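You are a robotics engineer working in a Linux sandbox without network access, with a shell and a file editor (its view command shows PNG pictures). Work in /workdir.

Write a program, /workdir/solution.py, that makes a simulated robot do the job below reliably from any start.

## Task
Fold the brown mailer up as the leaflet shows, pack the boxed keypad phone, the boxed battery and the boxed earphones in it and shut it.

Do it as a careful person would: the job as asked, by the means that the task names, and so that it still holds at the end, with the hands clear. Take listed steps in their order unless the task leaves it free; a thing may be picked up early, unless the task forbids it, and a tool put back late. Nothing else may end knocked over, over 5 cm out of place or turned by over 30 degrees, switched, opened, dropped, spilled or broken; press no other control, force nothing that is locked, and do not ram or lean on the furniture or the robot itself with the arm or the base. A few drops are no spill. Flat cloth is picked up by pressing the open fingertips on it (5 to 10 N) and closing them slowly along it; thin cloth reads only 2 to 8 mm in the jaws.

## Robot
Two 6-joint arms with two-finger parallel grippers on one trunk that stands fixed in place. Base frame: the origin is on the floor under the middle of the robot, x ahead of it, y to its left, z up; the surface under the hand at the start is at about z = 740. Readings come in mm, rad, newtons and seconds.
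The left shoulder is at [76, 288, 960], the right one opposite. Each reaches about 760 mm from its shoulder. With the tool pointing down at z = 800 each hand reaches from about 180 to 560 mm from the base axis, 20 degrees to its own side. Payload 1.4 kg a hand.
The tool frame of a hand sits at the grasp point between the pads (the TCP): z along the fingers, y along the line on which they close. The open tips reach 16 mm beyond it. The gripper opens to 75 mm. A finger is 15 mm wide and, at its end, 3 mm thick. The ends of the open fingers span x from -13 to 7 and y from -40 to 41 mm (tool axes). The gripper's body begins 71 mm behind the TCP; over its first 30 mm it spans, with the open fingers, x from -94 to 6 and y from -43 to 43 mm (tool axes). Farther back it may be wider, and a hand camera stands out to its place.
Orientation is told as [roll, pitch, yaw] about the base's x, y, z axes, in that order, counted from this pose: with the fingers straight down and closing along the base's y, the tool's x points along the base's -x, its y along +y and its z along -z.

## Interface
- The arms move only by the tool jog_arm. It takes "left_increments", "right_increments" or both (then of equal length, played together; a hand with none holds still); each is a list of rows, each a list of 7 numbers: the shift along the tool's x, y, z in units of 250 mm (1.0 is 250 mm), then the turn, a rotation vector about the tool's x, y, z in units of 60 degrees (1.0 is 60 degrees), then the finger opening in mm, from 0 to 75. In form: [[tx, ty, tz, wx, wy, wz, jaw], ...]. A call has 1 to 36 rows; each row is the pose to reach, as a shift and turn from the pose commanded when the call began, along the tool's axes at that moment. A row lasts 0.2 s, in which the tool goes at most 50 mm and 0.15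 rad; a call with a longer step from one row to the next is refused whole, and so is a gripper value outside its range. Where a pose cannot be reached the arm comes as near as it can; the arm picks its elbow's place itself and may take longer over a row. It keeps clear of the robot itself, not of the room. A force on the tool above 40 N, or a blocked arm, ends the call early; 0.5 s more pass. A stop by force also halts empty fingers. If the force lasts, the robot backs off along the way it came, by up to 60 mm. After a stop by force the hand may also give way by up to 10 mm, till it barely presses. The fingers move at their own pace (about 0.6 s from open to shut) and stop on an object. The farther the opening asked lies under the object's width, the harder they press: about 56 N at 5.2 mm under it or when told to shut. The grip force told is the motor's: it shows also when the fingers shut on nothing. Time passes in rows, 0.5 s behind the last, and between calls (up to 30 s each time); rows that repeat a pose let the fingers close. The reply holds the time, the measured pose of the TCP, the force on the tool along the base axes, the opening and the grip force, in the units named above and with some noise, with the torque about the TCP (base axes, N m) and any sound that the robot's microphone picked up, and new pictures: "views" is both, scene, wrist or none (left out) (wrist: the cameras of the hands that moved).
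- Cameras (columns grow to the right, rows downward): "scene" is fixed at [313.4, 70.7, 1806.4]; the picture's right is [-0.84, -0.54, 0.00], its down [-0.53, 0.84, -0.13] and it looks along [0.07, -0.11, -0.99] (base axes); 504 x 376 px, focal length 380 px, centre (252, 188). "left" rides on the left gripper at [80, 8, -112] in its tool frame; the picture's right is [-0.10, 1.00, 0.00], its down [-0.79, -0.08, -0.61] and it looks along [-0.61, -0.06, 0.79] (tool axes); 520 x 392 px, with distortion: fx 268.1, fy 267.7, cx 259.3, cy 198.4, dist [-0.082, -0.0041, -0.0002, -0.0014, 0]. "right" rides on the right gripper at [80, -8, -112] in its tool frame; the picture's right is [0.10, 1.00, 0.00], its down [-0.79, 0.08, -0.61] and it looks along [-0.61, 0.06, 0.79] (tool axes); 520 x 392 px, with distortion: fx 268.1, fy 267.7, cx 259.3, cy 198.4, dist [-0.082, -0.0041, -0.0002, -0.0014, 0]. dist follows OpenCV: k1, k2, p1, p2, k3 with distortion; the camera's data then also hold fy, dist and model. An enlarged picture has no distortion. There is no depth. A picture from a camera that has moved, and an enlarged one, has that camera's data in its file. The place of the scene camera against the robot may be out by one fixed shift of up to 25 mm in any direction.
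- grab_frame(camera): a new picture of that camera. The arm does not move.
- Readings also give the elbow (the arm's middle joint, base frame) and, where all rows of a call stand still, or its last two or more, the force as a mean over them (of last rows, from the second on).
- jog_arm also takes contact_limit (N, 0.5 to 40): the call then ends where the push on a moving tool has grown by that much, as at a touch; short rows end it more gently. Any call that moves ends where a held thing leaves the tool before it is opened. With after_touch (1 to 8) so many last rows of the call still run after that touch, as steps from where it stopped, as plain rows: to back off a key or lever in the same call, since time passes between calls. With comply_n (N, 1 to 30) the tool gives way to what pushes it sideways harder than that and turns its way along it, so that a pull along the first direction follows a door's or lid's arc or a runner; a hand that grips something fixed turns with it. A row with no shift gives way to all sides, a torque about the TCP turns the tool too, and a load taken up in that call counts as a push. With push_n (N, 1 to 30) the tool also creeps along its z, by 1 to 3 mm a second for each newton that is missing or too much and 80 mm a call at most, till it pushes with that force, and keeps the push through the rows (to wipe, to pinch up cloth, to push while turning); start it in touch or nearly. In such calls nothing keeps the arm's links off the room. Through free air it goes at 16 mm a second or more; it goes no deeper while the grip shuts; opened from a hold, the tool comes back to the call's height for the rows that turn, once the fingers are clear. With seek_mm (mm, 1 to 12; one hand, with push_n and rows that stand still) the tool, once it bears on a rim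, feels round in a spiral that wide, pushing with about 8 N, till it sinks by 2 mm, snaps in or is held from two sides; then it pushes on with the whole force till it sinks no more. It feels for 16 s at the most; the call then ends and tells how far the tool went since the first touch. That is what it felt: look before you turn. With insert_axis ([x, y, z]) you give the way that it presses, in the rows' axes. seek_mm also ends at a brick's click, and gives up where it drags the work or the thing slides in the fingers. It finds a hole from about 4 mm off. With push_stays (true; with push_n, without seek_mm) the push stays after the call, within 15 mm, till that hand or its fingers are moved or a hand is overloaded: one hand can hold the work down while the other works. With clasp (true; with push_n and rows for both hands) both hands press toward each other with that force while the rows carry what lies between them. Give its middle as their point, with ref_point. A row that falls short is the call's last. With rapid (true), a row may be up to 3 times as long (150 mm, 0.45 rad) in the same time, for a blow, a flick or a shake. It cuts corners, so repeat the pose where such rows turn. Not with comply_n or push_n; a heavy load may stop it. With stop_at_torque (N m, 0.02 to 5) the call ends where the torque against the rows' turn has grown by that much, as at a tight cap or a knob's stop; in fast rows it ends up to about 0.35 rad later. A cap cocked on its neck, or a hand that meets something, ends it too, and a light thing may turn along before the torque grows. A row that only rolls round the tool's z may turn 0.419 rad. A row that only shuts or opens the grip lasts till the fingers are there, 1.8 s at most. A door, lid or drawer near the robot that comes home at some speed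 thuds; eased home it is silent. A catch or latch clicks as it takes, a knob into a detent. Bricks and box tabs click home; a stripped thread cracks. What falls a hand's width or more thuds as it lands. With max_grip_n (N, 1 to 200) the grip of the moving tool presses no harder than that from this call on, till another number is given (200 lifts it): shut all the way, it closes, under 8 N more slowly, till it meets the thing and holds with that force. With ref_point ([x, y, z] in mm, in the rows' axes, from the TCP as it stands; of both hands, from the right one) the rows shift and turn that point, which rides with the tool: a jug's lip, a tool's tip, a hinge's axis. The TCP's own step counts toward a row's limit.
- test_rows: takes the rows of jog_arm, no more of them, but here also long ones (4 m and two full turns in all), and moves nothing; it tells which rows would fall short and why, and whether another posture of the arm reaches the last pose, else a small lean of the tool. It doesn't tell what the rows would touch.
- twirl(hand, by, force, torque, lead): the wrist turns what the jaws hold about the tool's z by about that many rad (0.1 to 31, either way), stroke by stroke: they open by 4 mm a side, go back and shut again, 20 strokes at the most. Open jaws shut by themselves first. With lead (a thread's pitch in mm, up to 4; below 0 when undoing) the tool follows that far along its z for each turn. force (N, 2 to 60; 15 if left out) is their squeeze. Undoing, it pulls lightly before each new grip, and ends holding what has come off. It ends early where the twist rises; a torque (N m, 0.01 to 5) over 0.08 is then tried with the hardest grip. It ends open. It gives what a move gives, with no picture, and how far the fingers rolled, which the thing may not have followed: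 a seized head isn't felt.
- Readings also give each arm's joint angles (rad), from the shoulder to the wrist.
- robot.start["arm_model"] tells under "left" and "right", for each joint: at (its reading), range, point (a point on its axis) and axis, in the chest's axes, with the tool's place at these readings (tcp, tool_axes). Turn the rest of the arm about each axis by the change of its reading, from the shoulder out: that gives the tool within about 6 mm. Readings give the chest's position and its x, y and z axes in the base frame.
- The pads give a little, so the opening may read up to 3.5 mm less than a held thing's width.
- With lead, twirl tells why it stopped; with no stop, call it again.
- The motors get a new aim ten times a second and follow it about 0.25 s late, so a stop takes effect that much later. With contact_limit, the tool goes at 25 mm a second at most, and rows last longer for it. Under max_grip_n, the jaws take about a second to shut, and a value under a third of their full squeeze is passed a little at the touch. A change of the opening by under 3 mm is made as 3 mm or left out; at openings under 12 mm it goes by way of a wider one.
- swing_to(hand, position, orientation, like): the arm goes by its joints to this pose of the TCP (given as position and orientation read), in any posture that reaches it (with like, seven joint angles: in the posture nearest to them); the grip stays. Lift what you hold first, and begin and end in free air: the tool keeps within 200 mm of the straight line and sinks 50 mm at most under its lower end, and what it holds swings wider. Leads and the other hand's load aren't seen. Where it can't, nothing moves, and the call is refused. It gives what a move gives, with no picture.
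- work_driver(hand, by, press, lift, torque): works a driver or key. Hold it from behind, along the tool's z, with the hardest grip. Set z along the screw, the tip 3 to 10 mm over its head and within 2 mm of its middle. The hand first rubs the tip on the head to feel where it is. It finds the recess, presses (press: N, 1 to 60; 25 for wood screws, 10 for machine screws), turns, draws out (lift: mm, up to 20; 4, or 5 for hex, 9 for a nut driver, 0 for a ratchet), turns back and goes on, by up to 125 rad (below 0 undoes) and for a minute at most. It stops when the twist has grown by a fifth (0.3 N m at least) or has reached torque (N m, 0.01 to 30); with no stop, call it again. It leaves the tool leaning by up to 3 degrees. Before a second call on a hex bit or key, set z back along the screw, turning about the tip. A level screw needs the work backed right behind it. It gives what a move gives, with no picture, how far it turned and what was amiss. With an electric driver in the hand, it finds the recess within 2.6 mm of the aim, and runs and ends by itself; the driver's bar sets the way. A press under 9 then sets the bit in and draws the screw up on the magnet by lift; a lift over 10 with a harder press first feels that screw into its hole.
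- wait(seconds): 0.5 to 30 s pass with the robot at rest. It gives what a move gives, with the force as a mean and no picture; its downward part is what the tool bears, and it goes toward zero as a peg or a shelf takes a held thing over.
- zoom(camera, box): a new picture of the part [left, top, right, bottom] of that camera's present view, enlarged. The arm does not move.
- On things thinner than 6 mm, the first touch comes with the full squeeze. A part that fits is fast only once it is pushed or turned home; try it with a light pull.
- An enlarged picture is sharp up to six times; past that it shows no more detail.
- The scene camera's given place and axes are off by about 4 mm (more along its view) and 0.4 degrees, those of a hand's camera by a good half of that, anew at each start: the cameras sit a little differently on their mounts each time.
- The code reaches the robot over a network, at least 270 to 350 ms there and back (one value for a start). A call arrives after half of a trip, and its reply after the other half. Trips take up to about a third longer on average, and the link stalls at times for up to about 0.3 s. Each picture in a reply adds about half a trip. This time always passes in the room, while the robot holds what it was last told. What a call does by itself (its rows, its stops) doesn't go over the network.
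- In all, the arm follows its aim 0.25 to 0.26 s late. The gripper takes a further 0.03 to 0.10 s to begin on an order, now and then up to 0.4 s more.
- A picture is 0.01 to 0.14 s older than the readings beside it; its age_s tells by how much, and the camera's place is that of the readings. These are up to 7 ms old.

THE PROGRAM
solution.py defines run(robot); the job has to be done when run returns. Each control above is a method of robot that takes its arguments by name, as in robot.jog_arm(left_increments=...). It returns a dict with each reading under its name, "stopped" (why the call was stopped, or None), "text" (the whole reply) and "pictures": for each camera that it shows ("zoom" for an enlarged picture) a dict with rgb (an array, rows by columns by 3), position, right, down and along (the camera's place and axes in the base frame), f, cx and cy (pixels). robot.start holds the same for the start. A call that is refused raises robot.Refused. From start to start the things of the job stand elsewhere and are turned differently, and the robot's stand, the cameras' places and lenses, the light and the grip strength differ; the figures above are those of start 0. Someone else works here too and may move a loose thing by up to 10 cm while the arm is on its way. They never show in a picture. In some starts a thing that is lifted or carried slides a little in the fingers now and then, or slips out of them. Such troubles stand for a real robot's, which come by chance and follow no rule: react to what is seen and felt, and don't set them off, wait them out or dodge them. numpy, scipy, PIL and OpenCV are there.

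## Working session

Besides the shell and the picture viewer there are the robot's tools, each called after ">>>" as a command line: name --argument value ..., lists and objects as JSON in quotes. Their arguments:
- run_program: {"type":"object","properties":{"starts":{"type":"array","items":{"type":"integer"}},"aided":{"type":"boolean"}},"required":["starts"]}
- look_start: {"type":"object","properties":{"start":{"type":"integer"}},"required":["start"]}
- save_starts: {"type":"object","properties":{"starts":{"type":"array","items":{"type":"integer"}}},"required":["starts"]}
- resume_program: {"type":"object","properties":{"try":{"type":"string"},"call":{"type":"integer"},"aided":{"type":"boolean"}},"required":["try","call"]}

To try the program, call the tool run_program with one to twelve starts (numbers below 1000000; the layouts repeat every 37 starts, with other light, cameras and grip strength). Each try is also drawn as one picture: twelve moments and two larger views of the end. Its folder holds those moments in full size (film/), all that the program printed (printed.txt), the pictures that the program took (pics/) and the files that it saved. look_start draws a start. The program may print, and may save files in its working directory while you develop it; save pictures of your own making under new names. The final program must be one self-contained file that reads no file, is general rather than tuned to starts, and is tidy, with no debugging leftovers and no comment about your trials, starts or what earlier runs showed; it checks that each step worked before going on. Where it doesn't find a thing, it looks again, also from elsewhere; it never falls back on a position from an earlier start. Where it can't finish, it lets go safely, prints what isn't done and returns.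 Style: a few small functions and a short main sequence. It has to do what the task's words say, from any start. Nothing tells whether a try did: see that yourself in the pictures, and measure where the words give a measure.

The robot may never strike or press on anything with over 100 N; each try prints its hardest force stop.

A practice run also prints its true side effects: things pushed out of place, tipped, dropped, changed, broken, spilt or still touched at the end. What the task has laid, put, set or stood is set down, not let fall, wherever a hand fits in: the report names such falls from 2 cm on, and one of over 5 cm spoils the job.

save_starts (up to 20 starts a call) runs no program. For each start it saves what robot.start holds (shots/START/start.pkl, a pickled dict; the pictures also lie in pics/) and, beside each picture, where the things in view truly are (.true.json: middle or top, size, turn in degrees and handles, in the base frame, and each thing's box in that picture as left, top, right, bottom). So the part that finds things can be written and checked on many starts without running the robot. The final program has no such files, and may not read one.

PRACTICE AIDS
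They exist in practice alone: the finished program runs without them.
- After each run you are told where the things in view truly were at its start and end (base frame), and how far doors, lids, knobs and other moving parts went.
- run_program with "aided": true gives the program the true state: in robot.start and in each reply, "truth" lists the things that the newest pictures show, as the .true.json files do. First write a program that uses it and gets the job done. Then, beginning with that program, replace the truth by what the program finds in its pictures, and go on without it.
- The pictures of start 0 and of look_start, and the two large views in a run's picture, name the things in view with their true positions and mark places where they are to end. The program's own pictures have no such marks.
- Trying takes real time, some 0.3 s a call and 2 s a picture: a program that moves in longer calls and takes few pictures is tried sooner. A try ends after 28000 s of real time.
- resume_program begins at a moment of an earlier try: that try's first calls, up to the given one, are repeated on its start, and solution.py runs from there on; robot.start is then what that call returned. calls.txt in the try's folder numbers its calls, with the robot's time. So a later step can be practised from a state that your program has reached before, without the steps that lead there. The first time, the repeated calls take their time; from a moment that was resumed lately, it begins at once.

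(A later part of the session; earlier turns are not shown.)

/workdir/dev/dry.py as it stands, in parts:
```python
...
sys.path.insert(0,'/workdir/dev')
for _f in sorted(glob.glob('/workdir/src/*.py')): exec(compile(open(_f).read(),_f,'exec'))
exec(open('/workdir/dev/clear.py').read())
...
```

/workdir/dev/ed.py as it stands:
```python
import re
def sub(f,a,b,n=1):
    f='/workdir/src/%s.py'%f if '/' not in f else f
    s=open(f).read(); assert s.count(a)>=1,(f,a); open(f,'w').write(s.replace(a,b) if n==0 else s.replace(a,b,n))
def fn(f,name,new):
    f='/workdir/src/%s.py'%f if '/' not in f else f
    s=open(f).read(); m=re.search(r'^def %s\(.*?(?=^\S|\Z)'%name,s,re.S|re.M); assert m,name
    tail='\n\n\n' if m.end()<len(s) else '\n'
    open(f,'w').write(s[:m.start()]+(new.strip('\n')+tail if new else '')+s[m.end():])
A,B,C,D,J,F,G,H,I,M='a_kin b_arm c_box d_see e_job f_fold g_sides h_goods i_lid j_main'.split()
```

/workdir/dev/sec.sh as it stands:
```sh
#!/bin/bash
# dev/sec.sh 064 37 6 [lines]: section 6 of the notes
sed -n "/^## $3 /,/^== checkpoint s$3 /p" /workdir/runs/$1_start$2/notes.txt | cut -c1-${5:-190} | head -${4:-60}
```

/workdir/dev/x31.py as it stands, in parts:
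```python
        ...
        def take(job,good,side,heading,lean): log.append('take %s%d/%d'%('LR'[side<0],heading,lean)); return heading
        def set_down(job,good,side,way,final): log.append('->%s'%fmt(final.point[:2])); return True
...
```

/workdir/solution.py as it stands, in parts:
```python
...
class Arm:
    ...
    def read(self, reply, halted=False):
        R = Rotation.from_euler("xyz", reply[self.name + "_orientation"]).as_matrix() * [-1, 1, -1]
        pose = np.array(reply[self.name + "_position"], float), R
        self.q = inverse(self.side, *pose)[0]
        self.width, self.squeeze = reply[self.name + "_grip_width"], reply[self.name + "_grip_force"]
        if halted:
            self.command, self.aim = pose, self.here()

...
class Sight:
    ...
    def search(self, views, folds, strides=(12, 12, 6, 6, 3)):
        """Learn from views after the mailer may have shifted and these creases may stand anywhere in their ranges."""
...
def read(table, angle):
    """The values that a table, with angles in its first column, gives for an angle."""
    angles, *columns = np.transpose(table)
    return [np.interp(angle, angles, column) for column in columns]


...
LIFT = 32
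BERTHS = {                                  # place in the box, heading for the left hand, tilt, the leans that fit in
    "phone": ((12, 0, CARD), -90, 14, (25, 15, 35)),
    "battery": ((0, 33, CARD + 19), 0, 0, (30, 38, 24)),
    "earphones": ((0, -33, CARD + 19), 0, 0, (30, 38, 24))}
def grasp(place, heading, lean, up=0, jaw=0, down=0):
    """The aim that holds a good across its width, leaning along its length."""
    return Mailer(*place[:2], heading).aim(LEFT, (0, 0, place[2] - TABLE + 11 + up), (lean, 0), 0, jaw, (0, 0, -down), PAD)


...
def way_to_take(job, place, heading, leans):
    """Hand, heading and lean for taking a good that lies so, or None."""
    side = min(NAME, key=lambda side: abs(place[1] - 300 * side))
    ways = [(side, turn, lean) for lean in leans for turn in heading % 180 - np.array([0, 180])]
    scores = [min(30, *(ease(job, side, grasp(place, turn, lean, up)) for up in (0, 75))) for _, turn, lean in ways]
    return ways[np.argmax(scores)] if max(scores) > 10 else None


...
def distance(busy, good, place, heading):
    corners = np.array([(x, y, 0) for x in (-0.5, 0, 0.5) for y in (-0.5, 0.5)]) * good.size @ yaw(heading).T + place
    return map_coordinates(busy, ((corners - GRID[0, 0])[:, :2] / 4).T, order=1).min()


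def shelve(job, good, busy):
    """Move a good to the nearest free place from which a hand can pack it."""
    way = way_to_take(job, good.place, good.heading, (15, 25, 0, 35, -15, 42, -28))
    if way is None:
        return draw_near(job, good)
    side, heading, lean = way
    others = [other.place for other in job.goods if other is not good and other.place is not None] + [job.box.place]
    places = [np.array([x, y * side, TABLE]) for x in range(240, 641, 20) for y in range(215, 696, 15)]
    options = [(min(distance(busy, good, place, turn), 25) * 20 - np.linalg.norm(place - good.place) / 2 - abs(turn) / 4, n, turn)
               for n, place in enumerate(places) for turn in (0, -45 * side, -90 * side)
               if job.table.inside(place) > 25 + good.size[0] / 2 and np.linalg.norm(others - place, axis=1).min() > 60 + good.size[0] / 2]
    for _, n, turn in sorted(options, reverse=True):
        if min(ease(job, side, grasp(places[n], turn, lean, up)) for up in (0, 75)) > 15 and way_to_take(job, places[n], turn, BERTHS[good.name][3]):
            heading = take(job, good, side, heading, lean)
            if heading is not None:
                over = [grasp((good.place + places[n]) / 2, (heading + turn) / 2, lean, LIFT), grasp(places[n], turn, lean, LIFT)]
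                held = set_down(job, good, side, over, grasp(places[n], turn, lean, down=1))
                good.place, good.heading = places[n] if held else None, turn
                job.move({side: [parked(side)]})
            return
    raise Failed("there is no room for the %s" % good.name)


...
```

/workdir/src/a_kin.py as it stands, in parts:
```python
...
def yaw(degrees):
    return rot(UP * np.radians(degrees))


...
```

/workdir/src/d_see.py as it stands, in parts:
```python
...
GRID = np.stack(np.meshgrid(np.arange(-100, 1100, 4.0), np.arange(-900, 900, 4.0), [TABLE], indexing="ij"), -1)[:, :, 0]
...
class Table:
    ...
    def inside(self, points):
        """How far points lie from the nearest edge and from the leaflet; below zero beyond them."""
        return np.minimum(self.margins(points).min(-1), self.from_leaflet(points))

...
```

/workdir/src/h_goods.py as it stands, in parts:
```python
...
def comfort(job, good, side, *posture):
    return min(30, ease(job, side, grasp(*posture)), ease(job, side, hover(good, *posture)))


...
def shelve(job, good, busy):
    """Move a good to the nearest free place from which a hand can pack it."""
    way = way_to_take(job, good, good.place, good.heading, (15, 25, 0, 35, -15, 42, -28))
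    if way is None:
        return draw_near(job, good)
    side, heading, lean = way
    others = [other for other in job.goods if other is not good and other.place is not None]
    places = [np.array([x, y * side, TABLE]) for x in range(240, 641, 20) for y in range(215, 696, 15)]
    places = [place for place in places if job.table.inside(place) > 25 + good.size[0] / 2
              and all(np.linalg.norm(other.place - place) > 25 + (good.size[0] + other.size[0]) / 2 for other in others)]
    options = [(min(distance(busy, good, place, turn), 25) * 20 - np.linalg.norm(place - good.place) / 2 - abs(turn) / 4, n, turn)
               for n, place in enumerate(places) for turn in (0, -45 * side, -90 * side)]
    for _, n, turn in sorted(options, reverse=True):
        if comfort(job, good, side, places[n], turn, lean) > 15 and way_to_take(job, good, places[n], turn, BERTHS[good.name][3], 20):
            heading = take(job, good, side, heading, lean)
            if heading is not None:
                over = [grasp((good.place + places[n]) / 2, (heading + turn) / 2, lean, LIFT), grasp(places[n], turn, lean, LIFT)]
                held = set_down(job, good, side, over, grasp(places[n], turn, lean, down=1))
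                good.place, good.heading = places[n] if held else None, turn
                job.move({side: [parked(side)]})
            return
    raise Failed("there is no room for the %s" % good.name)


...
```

```bash
cd /workdir/dev; cat > /tmp/e.py <<'E'
from ed import *
sub(H,'''    options = [(min(distance(busy, good, place, turn), 25) * 20 - np.linalg.norm(place - good.place) / 2 - abs(turn) / 4, n, turn)
               for n, place in enumerate(places) for turn in (0, -45 * side, -90 * side)]
    for _, n, turn in sorted(options, reverse=True):
        if comfort(job, good, side, places[n], turn, lean) > 15 and way_to_take(job, good, places[n], turn, BERTHS[good.name][3], 20):
            heading = take(job, good, side, heading, lean)
            if heading is not None:
                over = [grasp((good.place + places[n]) / 2, (heading + turn) / 2, lean, LIFT), grasp(places[n], turn, lean, LIFT)]
                held = set_down(job, good, side, over, grasp(places[n], turn, lean, down=1))
                good.place, good.heading = places[n] if held else None, turn
''','''    options = [(distance(busy, good, place, turn), place, turn) for place in places for turn in (0, -45 * side, -90 * side)]
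    options.sort(key=lambda option: np.linalg.norm(option[1] - good.place) / 2 + abs(option[2]) / 4 - 20 * min(option[0], 25))
    for (least, clear), (room, place, turn) in product(((20, 12), (13, 9), (13, 0)), options):
        if (room >= clear and comfort(job, good, side, place, turn, lean) > 0.75 * least
                and way_to_take(job, good, place, turn, BERTHS[good.name][3], least)):
            heading = take(job, good, side, heading, lean)
            if heading is not None:
                over = [grasp((good.place + place) / 2, (heading + turn) / 2, lean, LIFT), grasp(place, turn, lean, LIFT)]
                held = set_down(job, good, side, over, grasp(place, turn, lean, down=1))
                good.place, good.heading = place if held else None, turn
''')
E
PYTHONPATH=. python /tmp/e.py; cd ..; (./dry x31 "ks=range(0,19)" > /tmp/oa.txt &  ./dry x31 "ks=range(19,37)" > /tmp/ob.txt; wait); cat /tmp/oa.txt /tmp/ob.txt | cut -c1-330
```

```text
0 (400 -10) leaf 58 ['31/464', '48/494', '73/449'] |p(357 338) take L-62/0 ->(360 365) |e(305 -235) take R-24/0 ->(340 -350)
1 (400 20) leaf 70 ['32/468', '28/398'] |b(425 -171) take R-40/15 ->(460 -305) |e(296 -182) take R12/0 ->(340 -320)
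2 (360 20) leaf 9 ['6/443', '3/463', '3/360'] |late e(254 -331) take R8/-28 ->(260 -335)
3 (400 18) leaf 141 ['69/464', '23/467', '-3/398'] |p(340 376) take L57/15 ->(340 410) |b(298 -237) take R-3/0 ->(340 -320) |e(544 -175) take R-64/15 ->(540 -305)
4 (325 20) leaf 57 ['7/449', '9/454', '-1/379'] |p(386 368) take L-7/15 ->(380 410) |b(284 -298) take R-64/15 ->(340 -365) |e(416 -293) take R-88/15 ->(420 -305)
5 (390 8) leaf 99 ['3/395'] |p(289 370) take L-56/15 ->(320 395) |b(356 -301) take R-72/15 ->(360 -320) |e(270 -254) take R86/15 ->(460 -320)
6 (395 18) leaf 60 ['-4/473'] |b(288 -248) take R72/15 ->(340 -320) |e(431 -211) take R69/15 ->(440 -320) |late p(283 392) take L17/-15 ->(320 410)
7 (400 20) leaf 128 ['49/363'] |p(426 388) take L98/15 ->(420 410) |b(370 -238) take R-9/15 ->(360 -320) |e(557 -141) DRAW (502 -212) e(81 65) |e(502 -212) take R109/15 ->(500 -305)
8 (400 5) leaf 90 ['89/440'] |p(662 327) take L-50/42 ->(640 395) |b(402 -280) take R17/15 ->(400 -335)
9 (400 2) leaf 165 ['105/465', '48/463', '30/393'] |p(486 363) take L77/15 ->(480 395) |b(366 -229) take R-14/15 ->(360 -335) |late e(512 -364) take R63/0 ->(520 -365)
10 (400 5) leaf 23 ['23/394'] |p(359 304) take L-42/15 ->(360 395)
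11 (400 20) leaf 127 ['94/436', '80/477', '71/398'] |p(504 367) take L-35/15 ->(500 410) |b(416 -261) take R79/15 ->(420 -320) |late e(632 -224) take R127/-28 ->(560 -320)
12 (400 20) leaf 20 ['20/401'] |p(392 409) take L-31/15 ->(400 410) |b(447 -202) take R6/15 ->(440 -320)
13 (400 11) leaf 130 ['38/403'] |p(477 375) take L84/15 ->(480 410) |e(544 -226) take R91/15 ->(440 -335)
14 (400 -5) leaf 33 ['32/449'] |p(370 388) take L108/15 ->(380 395) |b(566 -305) take R0/15 ->(560 -335) |e(605 -218) DRAW (528 -264) e(35 91) |e(528 -264) take R90/15 ->(460 -335)
15 (400 -5) leaf 105 ['48/439', '21/474', '5/392'] |p(298 322) take L80/15 ->(320 380) |b(301 -325) take R-66/15 ->(340 -350) |e(445 -323) take R-9/15 ->(440 -350)
16 (385 5) leaf 29 ['3/406'] |p(452 376) take L75/15 ->(460 395) |b(343 -290) take R-64/15 ->(340 -335) |e(459 -213) take R16/15 ->(460 -320)
17 (400 -10) leaf 2 ['2/448'] |p(332 307) take L115/0 ->(320 350) |b(231 -201) DRAW (309 -245) e(24 41) |p(320 350) take L0/0 ->(320 350) |b(309 -245) take R95/15 ->(420 -425) |p(320 350) take L0/0 ->(320 350) |p(320 350) take L0/0 ->(320 350)
18 (400 2) leaf 52 ['52/457'] |p(435 355) take L96/15 ->(440 395) |b(427 -272) take R80/15 ->(420 -335)
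rows 0 aims 0
19 (424 -2) leaf 129 ['109/487', '115/424'] |b(544 -319) take R-55/15 ->(540 -335) |late e(699 -279) DRAW (610 -290) e(45 42) |late e(610 -290) DRAW (520 -302) e(57 82)
20 (400 20) leaf 19 ['19/485', '33/450'] |p(294 328) take L-70/15 ->(320 410) |b(263 -208) take R63/0 ->(480 -305)
21 (400 20) leaf 33 ['22/448', '39/429'] |p(354 382) take L-57/15 ->(360 410) |b(586 -216) take R-38/25 ->(620 -245)
22 (380 -10) leaf 86 ['54/474', '2/447'] |p(347 306) take L-50/0 ->(340 365) |late e(441 -424) take R53/0 ->(440 -425)
23 (416 -112) leaf 112 ['112/495', '129/498', '145/495', '161/494'] |p(713 -169) DRAW (646 -229) e(24 35) |p(646 -229) take R-18/35 ->(520 -485) |late b(143 -497) take R-4/-28 ->(240 -470)
24 (335 20) leaf 18 ['1/338'] |p(407 358) take L-51/15 ->(400 410) |b(344 -275) take R-46/15 ->(340 -320)
25 (449 -154) leaf 80 ['80/606', '153/559'] |p(667 -74) DRAW (628 -155) e(42 44) |p(628 -155) take R-38/42 ->(420 -665) |late b(143 -520) take R-139/15 ->(240 -485)
26 (400 2) leaf 13 ['13/375'] |p(380 378) take L-12/15 ->(380 395) |b(430 -277) take R-48/15 ->(420 -335) |late e(615 -252) DRAW (529 -280) e(57 74)
27 (425 -131) leaf 105 ['96/542', '118/497', '123/496', '164/498'] |p(625 -26) take R44/42 ->(440 -545) |e(226 -310) take R-33/-28 ->(300 -530)
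28 (400 20) leaf 110 ['45/461'] |b(350 -181) take R91/15 ->(520 -305)
29 (400 8) leaf 122 ['33/386'] |p(584 281) DRAW (497 304) e(40 94) |e(507 -222) take R70/15 ->(500 -320) |p(497 304) take L95/15 ->(500 395)
30 (400 -10) leaf 125 ['125/386'] |p(569 327) take L-49/15 ->(560 380)
31 (400 11) leaf 84 ['83/474'] |p(383 388) take L117/15 ->(380 395)
32 (400 20) leaf 74 ['74/463', '83/435'] |p(367 417) take L48/15 ->(360 410) |e(594 -212) take R-43/25 ->(620 -245)
33 (400 20) leaf 77 ['35/471'] |b(660 -146) take R35/42 ->(640 -215)
34 (340 20) leaf 95 ['3/426'] |b(212 -262) take R-58/-28 ->(260 -335) |e(372 -238) take R110/15 ->(400 -305) |late p(284 423) take L21/-15 ->(320 425)
35 (395 2) leaf 41 ['4/389'] |p(321 362) take L105/15 ->(320 380) |b(526 -316) take R-74/15 ->(520 -320)
36 (400 20) leaf 87 ['68/448'] |b(447 -255) take R17/15 ->(460 -305) |e(293 -211) take R91/15 ->(340 -320)
rows 0 aims 0
```

```bash
cd /workdir; cat dev/x32.py; ./dry x32 k=17 | head -50; grep -n "17" dev/*.txt 2>/dev/null | head; ls runs | grep 'start17\|start54\b\|start91'
```

```text
def main(job):
    k=int(o['k']); T=fake_goods(job,k); b=job.box; m=T['mailer']; b.place=np.r_[m['centre'][:2],TABLE]; b.heading=(m['yaw']+270)%360-180
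    stages=[between(b,job.flat,s) for s in np.linspace(0,1,13)]
    busy=busy_map(job,stages); t=job.table
    im=np.zeros(GRID.shape[:2]+(3,),np.uint8)
    im[t.inside(GRID)>0]=(120,120,120); im[busy==0]+=np.uint8([0,0,100])
    g=job.goods[int(o.get('g',0))]
    def px(p): return int((p[1]+900)/4),int((p[0]+100)/4)
    for side in NAME:
      for x in range(200,700,20):
        for y in range(100,700,15):
            p=np.array([x,y*side,TABLE]); ok=0
            for turn in (0,-45*side,-90*side,45*side):
                if t.inside(p)>25+g.size[0]/2 and distance(busy,g,p,turn)>8 and way_to_take(job,p,turn,BERTHS[g.name][3]): ok=1
            if ok: cv2.circle(im,px(p),1,(0,255,0),-1)
    for h in job.goods: cv2.circle(im,px(h.place),5,(255,255,0),1)
    im=cv2.resize(im[::-1,::-1],None,fx=2,fy=2,interpolation=0); cv2.imwrite('/workdir/dev/a.png',im)
064_start54Traceback (most recent call last):
  File "/workdir/./dry", line 39, in <module>
    globals()[o.get('f','main')](job)
    ~~~~~~~~~~~~~~~~~~~~~~~~~~~~^^^^^
  File "x", line 14, in main
    if s.box.angle[f]>75: return s.box.angle[f]
    
TypeError: way_to_take() missing 1 required positional argument: 'leans'
```

```bash
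cd /workdir; sed -i 's/way_to_take(job,p,turn,BERTHS\[g.name\]\[3\])/way_to_take(job,g,p,turn,BERTHS[g.name][3],int(o.get("least",10)))/' dev/x32.py; ./dry x32 k=17 | head -50; cp dev/a.png /tmp/m1.png; ./dry x32 k=17 least=2; python - <<'E'
import cv2,numpy as np
a=cv2.imread('/tmp/m1.png');b=cv2.imread('/workdir/dev/a.png');s=cv2.imread('/workdir/shots/17/pics/000_scene.png')
a,b=a[150:,:],b[150:,:]
s=cv2.resize(s,(int(504*a.shape[0]/376),a.shape[0]))
cv2.imwrite('/workdir/dev/a.png',np.hstack([a[:,100:700],b[:,100:700],s]))
E
dev/sec.sh 064 54 1 30 150
```

```text
rows 0 aims 0
rows 0 aims 0
## 1 laying it out
18 hover phone (323 308 740) 115 True  
19 grip l(44 450 11) F(-0.1 0.1 -0.1) w53  
22 down l(61 521 13) F(0.4 0.1 -3.2) w53  
29 hover battery (307 -242 740) 109 True M(429 -148) h19 t0 
30 grip r(-128 71 11) F(0.2 -0.0 -0.4) w43 M(431 -147) h19 t0 
33 down r(-73 277 12) F(0.4 0.4 -2.3) w43  
39 found 380 (419.8 -44.6) 6.7 M(423 -49) h6 t0 
43 found 381 (403.8 -20.0) 3.2 M(409 -24) h3 t0 
   real 233
== checkpoint s1 43 t=0
```

View /workdir/dev/a.png

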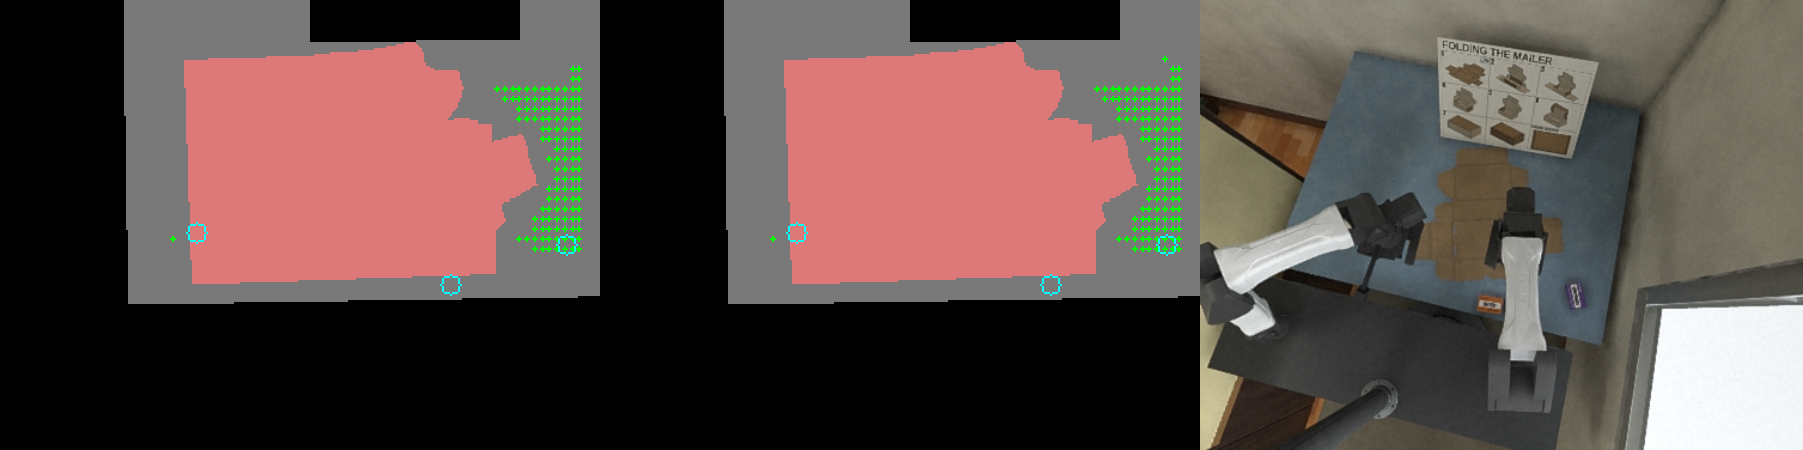

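```bash
cd /workdir/dev; cat > /tmp/e.py <<'E'
from ed import *
fn(H,'distance','''
def footprint(good, place, heading):
    return np.array([(x, y, 0) for x in (-0.5, 0, 0.5) for y in (-0.5, 0.5)]) * good.size @ yaw(heading).T + place


def distance(busy, good, place, heading):
    return map_coordinates(busy, ((footprint(good, place, heading) - GRID[0, 0])[:, :2] / 4).T, order=1).min()
''')
sub(H,'''    places = [place for place in places if job.table.inside(place) > 25 + good.size[0] / 2
              and all(np.linalg.norm(other.place - place) > 25 + (good.size[0] + other.size[0]) / 2 for other in others)]
    options = [(distance(busy, good, place, turn), place, turn) for place in places for turn in (0, -45 * side, -90 * side)]
''','''    places = [place for place in places if job.table.inside(place) > 55
              and all(np.linalg.norm(other.place - place) > 25 + (good.size[0] + other.size[0]) / 2 for other in others)]
    options = [(distance(busy, good, place, turn), place, turn) for place in places for turn in (0, -45 * side, -90 * side)
               if job.table.inside(footprint(good, place, turn)).min() > 22]
''')
E
PYTHONPATH=. python /tmp/e.py; cd ..; (./dry x31 "ks=range(0,19)" > /tmp/oa2.txt &  ./dry x31 "ks=range(19,37)" > /tmp/ob2.txt; wait); diff <(cat /tmp/oa.txt /tmp/ob.txt) <(cat /tmp/oa2.txt /tmp/ob2.txt) | grep '^>' | cut -c1-330
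```

```text
> 0 (400 -10) leaf 58 ['31/464', '48/494', '73/449'] |p(357 338) take L-62/0 ->(360 380) |e(305 -235) take R-24/0 ->(340 -350)
> 17 (400 -10) leaf 2 ['2/448'] |p(332 307) take L115/0 ->(320 365) |b(231 -201) DRAW (309 -245) e(24 41) |b(309 -245) take R95/15 ->(260 -350)
> 22 (380 -10) leaf 86 ['54/474', '2/447'] |p(347 306) take L-50/0 ->(520 380) |late e(441 -424) take R53/0 ->(440 -425)
> 23 (416 -112) leaf 112 ['112/495', '129/498', '145/495', '161/494'] |p(713 -169) DRAW (646 -229) e(24 35) |p(646 -229) take R-18/35 ->(600 -440) |late b(143 -497) take R-4/-28 ->(240 -470)
> 25 (449 -154) leaf 80 ['80/606', '153/559'] |p(667 -74) DRAW (628 -155) e(42 44) |p(628 -155) take R-38/42 ->(460 -665) |late b(143 -520) take R-139/15 ->(240 -485)
```

```bash
cd /workdir; cat /tmp/leant.py; ls runs/068_start44 | head -30; cat runs/068_start44/*.txt | grep -v '^[0-9]' | head -0; ls runs/068_start44/*.txt; grep -il 'leant\|leaned\|rammed' runs/06*/*.txt | head
```

```text
import pickle,glob,re
for f in sorted(glob.glob('/workdir/runs/06[3-6]*/log.pkl')):
    L=pickle.load(open(f,'rb'))
    for r in L:
        t=r.get('text','')
        m=re.search(r'[^\n.]*leant[^\n]*',t)
        if m: print(f.split('/')[-2],r['n'],m[0][:160],'|',[round(x) for x in r['left_position']],[round(x) for x in r['right_position']])
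calls.txt
ck_s0.pkl
ck_s1.pkl
ck_s10.pkl
ck_s11.pkl
ck_s12.pkl
ck_s13.pkl
ck_s14.pkl
ck_s2.pkl
ck_s3.pkl
ck_s4.pkl
ck_s5.pkl
ck_s6.pkl
ck_s7.pkl
ck_s8.pkl
ck_s9.pkl
film
film.png
log.pkl
notes.txt
p0002.pkl
p0003.pkl
p0004.pkl
p0005.pkl
p0006.pkl
p0007.pkl
p0008.pkl
p0009.pkl
p0010.pkl
p0012.pkl
runs/068_start44/calls.txt
runs/068_start44/notes.txt
runs/068_start44/printed.txt
```

```bash
cd /workdir; sed -i 's/06\[3-6\]/0[67][0-9]/' /tmp/leant.py; python /tmp/leant.py | cut -c1-260 | tail -20; cat > dev/final.py <<'E'
import glob,re,sys
s=''.join(open(f).read() for f in sorted(glob.glob('/workdir/src/*.py')))
s=re.sub(r'\n *if [^\n]*: note\([^\n]*','',s)
s=re.sub(r'; note\([^\n]*','',s)
s=re.sub(r'\n *note\([^\n]*','',s)
s=re.sub(r'    def force\(self\):.*?\n\n(?=    def)','',s,flags=re.S)
assert not re.search(r'\b(note|fmt|why|say)\(',s)
open(sys.argv[1] if len(sys.argv)>1 else '/workdir/solution.py','w').write(s)
E
python dev/final.py /tmp/fin.py; python -m pyflakes /tmp/fin.py; wc /tmp/fin.py; awk 'length>140' /tmp/fin.py | wc -l; diff <(cat src/*.py) /tmp/fin.py | grep -c '^<'
```

```text
068_start27 84 the left forearm leant on something, up to 29 N | [490, 152, 851] [403, -144, 829]
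068_start27 86 the left forearm leant on something, up to 19 N | [457, 164, 904] [403, -144, 828]
068_start27 87 the left forearm leant on something, up to 15 N | [452, 164, 905] [403, -145, 828]
068_start27 97 the left forearm leant on something, up to 44 N | [492, 159, 856] [406, -152, 836]
068_start27 99 the left forearm leant on something, up to 18 N | [461, 169, 915] [406, -152, 836]
068_start27 100 the left forearm leant on something, up to 26 N | [457, 171, 920] [406, -152, 836]
068_start27 110 the left forearm leant on something, up to 25 N | [494, 153, 854] [405, -146, 831]
068_start27 112 the left forearm leant on something, up to 14 N | [459, 164, 907] [405, -146, 831]
068_start27 113 the left forearm leant on something, up to 30 N | [455, 166, 913] [405, -146, 831]
068_start27 123 the left forearm leant on something, up to 28 N | [490, 158, 854] [408, -149, 836]
068_start27 125 the left forearm leant on something, up to 16 N | [458, 167, 908] [409, -150, 836]
068_start27 126 the left forearm leant on something, up to 16 N | [454, 166, 910] [409, -150, 836]
068_start27 136 the left forearm leant on something, up to 27 N | [493, 152, 854] [404, -147, 832]
068_start27 138 the left forearm leant on something, up to 18 N | [459, 164, 905] [404, -147, 832]
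068_start27 139 the left forearm leant on something, up to 18 N | [456, 167, 915] [404, -147, 832]
068_start27 149 the left forearm leant on something, up to 15 N | [492, 158, 851] [407, -150, 834]
068_start27 151 the left forearm leant on something, up to 16 N | [461, 164, 893] [407, -150, 834]
068_start27 162 the left forearm leant on something, up to 42 N | [494, 157, 856] [406, -151, 834]
068_start27 164 the left forearm leant on something, up to 16 N | [461, 167, 911] [406, -151, 834]
068_start27 165 the left forearm leant on something, up to 19 N | [457, 168, 915] [406, -152, 834]
 1664 11380 84084 /tmp/fin.py
5
54
python3.13: No module named pyflakes
```

```bash
cd /workdir; python /tmp/leant.py | awk '{print $1}' | sort | uniq -c; python /tmp/leant.py | grep -v 'start2[357] ' | grep '^06[5-8]' | cut -c1-200 | head -30; awk 'length>140' /tmp/fin.py
```

```text
      2 063_start12
      2 064_start71
      2 066_start40
      1 066_start41
      8 066_start43
     18 066_start48
      2 066_start58
      2 066_start70
     22 068_start23
     17 068_start25
     20 068_start27
066_start40 454 the right forearm leant on something, up to 6 N | [355, 41, 793] [393, -269, 826]
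066_start40 455 the right forearm leant on something, up to 7 N | [355, 41, 793] [390, -238, 792]
066_start41 142 the left forearm leant on something, up to 18 N | [565, 181, 807] [365, -30, 791]
066_start43 422 the right forearm leant on something, up to 26 N | [366, 38, 796] [402, -270, 816]
066_start43 428 the right forearm leant on something, up to 33 N | [278, 327, 918] [352, -264, 877]
066_start43 429 the right forearm leant on something, up to 5 N | [278, 327, 918] [408, -270, 917]
066_start43 449 the right forearm leant on something, up to 23 N | [364, 33, 798] [445, -261, 820]
066_start43 455 the right forearm leant on something, up to 28 N | [277, 326, 916] [415, -259, 868]
066_start43 456 the right forearm leant on something, up to 11 N | [277, 326, 916] [413, -258, 870]
066_start43 477 the right forearm leant on something, up to 18 N | [360, 32, 795] [409, -269, 815]
066_start43 478 the right forearm leant on something, up to 11 N | [360, 32, 795] [400, -245, 780]
066_start48 410 the right forearm leant on something, up to 27 N | [359, 40, 796] [397, -269, 825]
066_start48 416 the right forearm leant on something, up to 35 N | [271, 323, 918] [354, -263, 871]
066_start48 417 the right forearm leant on something, up to 16 N | [271, 323, 918] [377, -264, 895]
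066_start48 435 the right forearm leant on something, up to 24 N | [358, 38, 796] [417, -264, 824]
066_start48 441 the right forearm leant on something, up to 31 N | [269, 323, 918] [379, -259, 873]
066_start48 442 the right forearm leant on something, up to 16 N | [269, 324, 918] [380, -258, 877]
066_start48 465 the right forearm leant on something, up to 16 N | [353, 38, 793] [396, -268, 827]
066_start48 466 the right forearm leant on something, up to 10 N | [353, 38, 793] [391, -240, 791]
066_start48 542 the right forearm leant on something, up to 28 N | [271, 323, 914] [369, -384, 849]
066_start48 548 the right forearm leant on something, up to 10 N | [269, 324, 916] [363, -384, 940]
066_start48 553 the right forearm leant on something, up to 10 N | [269, 324, 915] [353, -385, 858]
066_start48 559 the right forearm leant on something, up to 9 N | [268, 326, 915] [347, -387, 987]
066_start48 564 the right forearm leant on something, up to 29 N | [268, 326, 915] [363, -385, 849]
066_start48 570 the right forearm leant on something, up to 8 N | [270, 324, 916] [360, -387, 976]
066_start48 575 the right forearm leant on something, up to 13 N | [270, 324, 916] [377, -386, 829]
066_start48 581 the right forearm leant on something, up to 7 N | [268, 324, 918] [375, -387, 956]
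066_start48 592 the right forearm leant on something, up to 8 N | [269, 324, 916] [346, -385, 980]
066_start48 603 the right forearm leant on something, up to 8 N | [271, 324, 917] [343, -385, 986]
066_start58 414 the right forearm leant on something, up to 11 N | [367, 39, 795] [397, -269, 811]
                    self.move({side: [replace(aim, force=aim.force + arms[side].extra)] for side, aim in aims.items()}, step / 2, steady=True)
        lean, twist, down = read([(45, 36, 55, 0.5), (80, 32, 18, 0.5), (100, 15, 0, 6), (125, 10, 0, 6), (150, 18, 0, 1), (175, 22, 0, 1)], angle)
    job.follow({LEFT: [finger(angle) for angle in angles], RIGHT: [holder(angle)[-1] for angle in angles]}, [LEFT], step=12, most=11, slack=6)
        halves = (job.overview(job.table.middle + yaw(job.table.heading) @ [-110, 260 * side, 0], 330) for side in sorted(NAME, reverse=good.size[0] > 100))
        aim = job.box.aim(RIGHT, (190 + out, 70 + out, 1.5), (0, -45), 90, jaw, on="lid", roll=90 - job.box.angle[BACK] - job.box.angle[LID])
```

```bash
cd /workdir; ./mk full; cp solution.py dev/solution_069.py; rm -rf dev/src_069; cp -r src dev/src_069
```

```text
(no output)
```

>>> run_program --starts '[78,61,130,60,62,64,91,82,88,100,66,96]' --aided true

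```text
start 78: the program ran to its end; ended at 1454 s after 701 calls; force stops 0; side effects: none; picture: runs/069_start78/film.png
truly, at the start (base frame, mm): brown mailer middle [405.0, 55.0, 741.0], turned 123.0 degrees; boxed keypad phone middle [386.0, 368.0, 749.0], turned -7.0 degrees; brown mailer inside top [401.0, 52.0, 743.0], turned 123.0 degrees; boxed battery middle [284.0, -298.0, 748.0], turned -64.0 degrees; boxed earphones middle [416.0, -293.0, 748.0], turned 92.0 degrees; brown mailer right outer wall middle [334.0, 164.0, 741.0], turned to -0.0 degrees (shut 90.0, open 0.0); brown mailer right back ear middle [264.0, 108.0, 741.0], turned to 0.0 degrees (shut 90.0, open 0.0); brown mailer right wall top middle [315.0, 193.0, 741.0], turned to 0.0 degrees (shut 90.0, open 0.0); brown mailer right inner wall middle [297.0, 222.0, 741.0], turned to 0.0 degrees (shut 90.0, open 0.0); brown mailer right front ear middle [414.0, 205.0, 741.0], turned to -0.0 degrees (shut 90.0, open 0.0); brown mailer left lid wing middle [313.0, -136.0, 741.0], turned to 0.0 degrees (shut 90.0, open 0.0); brown mailer right lid wing middle [193.0, 50.0, 741.0], turned to 0.0 degrees (shut 90.0, open 0.0); brown mailer back wall middle [329.0, 5.0, 741.0], turned to -0.0 degrees (shut 90.0, open 0.0); brown mailer left back ear middle [396.0, -96.0, 741.0], turned to 0.0 degrees (shut 90.0, open 0.0); brown mailer lid middle [254.0, -43.0, 741.0], turned to -0.0 degrees (shut 90.0, open 0.0); brown mailer tuck flap middle [182.0, -89.0, 741.0], turned to -0.0 degrees (shut 90.0, open 0.0)
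truly, at the end (base frame, mm): brown mailer middle [266.0, 15.0, 741.0], turned -80.0 degrees; boxed keypad phone middle [279.0, 23.0, 752.0], turned -80.0 degrees; brown mailer inside top [270.0, 16.0, 743.0], turned -80.0 degrees; boxed battery middle [264.0, 46.0, 770.0], turned 10.0 degrees; boxed earphones middle [274.0, -15.0, 770.0], turned -170.0 degrees; brown mailer left lid wing middle [262.0, 104.0, 848.0], turned to 87.9 degrees (shut 90.0, open 0.0); brown mailer left wall top middle [249.0, 109.0, 804.0], turned to 92.7 degrees (shut 90.0, open 0.0); brown mailer left outer wall middle [248.0, 112.0, 773.0], turned to 89.6 degrees (shut 90.0, open 0.0); brown mailer left inner wall middle [249.0, 105.0, 773.0], turned to 86.6 degrees (shut 90.0, open 0.0); brown mailer right lid wing middle [294.0, -70.0, 848.0], turned to 85.6 degrees (shut 90.0, open 0.0); brown mailer right wall top middle [282.0, -78.0, 804.0], turned to 92.3 degrees (shut 90.0, open 0.0); brown mailer right outer wall middle [283.0, -82.0, 773.0], turned to 89.6 degrees (shut 90.0, open 0.0); brown mailer right inner wall middle [282.0, -74.0, 773.0], turned to 87.1 degrees (shut 90.0, open 0.0); brown mailer lid middle [299.0, 22.0, 857.0], turned to 22.9 degrees (shut 90.0, open 0.0); brown mailer tuck flap middle [249.0, 12.0, 914.0], turned to 55.4 degrees (shut 90.0, open 0.0); brown mailer back wall middle [323.0, 26.0, 773.0], turned to 91.2 degrees (shut 90.0, open 0.0)
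truly, parts that move: brown mailer right outer wall turns from 90 (shut) to 0 (open) degrees: -0 at the start, -0.1 to 90.4 on the way, 89.6 at the end; brown mailer right back ear turns from 90 (shut) to 0 (open) degrees: 0 at the start, -42 to 154.6 on the way, 89.5 at the end; brown mailer right wall top turns from 90 (shut) to 0 (open) degrees: 0 at the start, -0.4 to 99.5 on the way, 92.3 at the end; brown mailer right inner wall turns from 90 (shut) to 0 (open) degrees: 0 at the start, 0 to 98.9 on the way, 87.1 at the end; brown mailer right front ear turns from 90 (shut) to 0 (open) degrees: -0 at the start, -72.9 to 154.1 on the way, 89.5 at the end; brown mailer left lid wing turns from 90 (shut) to 0 (open) degrees: 0 at the start, 0 to 165.4 on the way, 87.9 at the end; brown mailer right lid wing turns from 90 (shut) to 0 (open) degrees: 0 at the start, -0.1 to 165.4 on the way, 85.6 at the end; brown mailer back wall turns from 90 (shut) to 0 (open) degrees: -0 at the start, -0 to 152.6 on the way, 91.2 at the end
Trouble: the mailer is not where it was
Trouble: the mailer is not to be found
Trouble: the mailer is not to be found
Trouble: the mailer is not to be found
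Trouble: the mailer is not to be found
Trouble: the mailer is not to be found
Trouble: the mailer is not to be found
Trouble: the mailer is not to be found
FAILED shutting the lid 701

start 61: the program ran to its end; ended at 1257 s after 619 calls; force stops 0; side effects: none; picture: runs/069_start61/film.png
truly, at the start (base frame, mm): brown mailer middle [339.0, 36.0, 741.0], turned -74.0 degrees; boxed keypad phone middle [407.0, 358.0, 749.0], turned -51.0 degrees; brown mailer inside top [343.0, 37.0, 743.0], turned -74.0 degrees; boxed battery middle [344.0, -275.0, 748.0], turned 134.0 degrees; boxed earphones middle [469.0, -312.0, 748.0], turned -137.0 degrees; brown mailer right inner wall middle [395.0, -155.0, 741.0], turned to 0.0 degrees (shut 90.0, open 0.0); brown mailer left outer wall middle [303.0, 161.0, 741.0], turned to -0.0 degrees (shut 90.0, open 0.0); brown mailer right wall top middle [386.0, -122.0, 741.0], turned to 0.0 degrees (shut 90.0, open 0.0); brown mailer left wall top middle [293.0, 194.0, 741.0], turned to 0.0 degrees (shut 90.0, open 0.0); brown mailer right outer wall middle [376.0, -89.0, 741.0], turned to -0.0 degrees (shut 90.0, open 0.0); brown mailer right front ear middle [288.0, -106.0, 741.0], turned to -0.0 degrees (shut 90.0, open 0.0); brown mailer left front ear middle [220.0, 127.0, 741.0], turned to -0.0 degrees (shut 90.0, open 0.0); brown mailer left back ear middle [391.0, 177.0, 741.0], turned to 0.0 degrees (shut 90.0, open 0.0); brown mailer left inner wall middle [283.0, 227.0, 741.0], turned to 0.0 degrees (shut 90.0, open 0.0); brown mailer front wall middle [253.0, 10.0, 741.0], turned to 0.0 degrees (shut 90.0, open 0.0); brown mailer back wall middle [426.0, 61.0, 741.0], turned to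 -0.0 degrees (shut 90.0, open 0.0)
truly, at the end (base frame, mm): brown mailer middle [400.0, 27.0, 741.0], turned -89.0 degrees; boxed keypad phone middle [412.0, 32.0, 752.0], turned -90.0 degrees; boxed battery middle [396.0, 54.0, 770.0], turned -177.0 degrees; boxed earphones middle [396.0, -9.0, 770.0], turned -179.0 degrees; brown mailer left wall top middle [398.0, 122.0, 804.0], turned to 91.7 degrees (shut 90.0, open 0.0); brown mailer right wall top middle [401.0, -68.0, 805.0], turned to 89.0 degrees (shut 90.0, open 0.0); brown mailer left outer wall middle [398.0, 125.0, 773.0], turned to 89.6 degrees (shut 90.0, open 0.0); brown mailer left lid wing middle [399.0, 114.0, 779.0], turned to 89.0 degrees (shut 90.0, open 0.0); brown mailer left front ear middle [365.0, 121.0, 772.0], turned to 89.5 degrees (shut 90.0, open 0.0); brown mailer left inner wall middle [398.0, 118.0, 773.0], turned to 87.7 degrees (shut 90.0, open 0.0); brown mailer right outer wall middle [401.0, -72.0, 773.0], turned to 89.6 degrees (shut 90.0, open 0.0); brown mailer right lid wing middle [402.0, -61.0, 779.0], turned to 89.1 degrees (shut 90.0, open 0.0); brown mailer right inner wall middle [401.0, -65.0, 774.0], turned to 90.3 degrees (shut 90.0, open 0.0); brown mailer right front ear middle [368.0, -69.0, 772.0], turned to 89.5 degrees (shut 90.0, open 0.0); brown mailer right back ear middle [433.0, -68.0, 771.0], turned to 89.5 degrees (shut 90.0, open 0.0); brown mailer lid middle [400.0, 27.0, 802.0], turned to 91.1 degrees (shut 90.0, open 0.0)
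truly, parts that move: brown mailer right inner wall turns from 90 (shut) to 0 (open) degrees: 0 at the start, 0 to 110.4 on the way, 90.3 at the end; brown mailer left outer wall turns from 90 (shut) to 0 (open) degrees: -0 at the start, -9 to 90.4 on the way, 89.6 at the end; brown mailer right wall top turns from 90 (shut) to 0 (open) degrees: 0 at the start, -0.4 to 99.6 on the way, 89 at the end; brown mailer left wall top turns from 90 (shut) to 0 (open) degrees: 0 at the start, -0.1 to 98.5 on the way, 91.7 at the end; brown mailer right outer wall turns from 90 (shut) to 0 (open) degrees: -0 at the start, -0.2 to 90.4 on the way, 89.6 at the end; brown mailer right front ear turns from 90 (shut) to 0 (open) degrees: -0 at the start, -74.9 to 155.5 on the way, 89.5 at the end; brown mailer left front ear turns from 90 (shut) to 0 (open) degrees: -0 at the start, -74.9 to 155.3 on the way, 89.5 at the end; brown mailer left back ear turns from 90 (shut) to 0 (open) degrees: 0 at the start, -41.1 to 152.7 on the way, 89.5 at the end
DONE

start 130: the program ran to its end; ended at 1416 s after 697 calls; force stops 1, the hardest at 40 N; side effects: none; picture: runs/069_start130/film.png
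truly, at the start (base frame, mm): brown mailer middle [501.0, 51.0, 741.0], turned -153.0 degrees; boxed keypad phone middle [518.0, 394.0, 749.0], turned 165.0 degrees; brown mailer inside top [503.0, 48.0, 743.0], turned -153.0 degrees; boxed battery middle [544.0, -319.0, 748.0], turned 125.0 degrees; boxed earphones middle [699.0, -279.0, 748.0], turned -90.0 degrees; brown mailer right front ear middle [352.0, 76.0, 741.0], turned to -0.0 degrees (shut 90.0, open 0.0); brown mailer right back ear middle [433.0, -83.0, 741.0], turned to 0.0 degrees (shut 90.0, open 0.0); brown mailer right lid wing middle [484.0, -159.0, 741.0], turned to 0.0 degrees (shut 90.0, open 0.0); brown mailer right inner wall middle [323.0, -39.0, 741.0], turned to -0.0 degrees (shut 90.0, open 0.0); brown mailer right outer wall middle [385.0, -8.0, 741.0], turned to -0.0 degrees (shut 90.0, open 0.0); brown mailer front wall middle [460.0, 132.0, 741.0], turned to 0.0 degrees (shut 90.0, open 0.0); brown mailer right wall top middle [354.0, -24.0, 741.0], turned to -0.0 degrees (shut 90.0, open 0.0); brown mailer back wall middle [542.0, -30.0, 741.0], turned to -0.0 degrees (shut 90.0, open 0.0); brown mailer lid middle [582.0, -109.0, 741.0], turned to -0.0 degrees (shut 90.0, open 0.0); brown mailer left front ear middle [568.0, 186.0, 741.0], turned to -0.0 degrees (shut 90.0, open 0.0); brown mailer tuck flap middle [621.0, -185.0, 741.0], turned to -0.0 degrees (shut 90.0, open 0.0)
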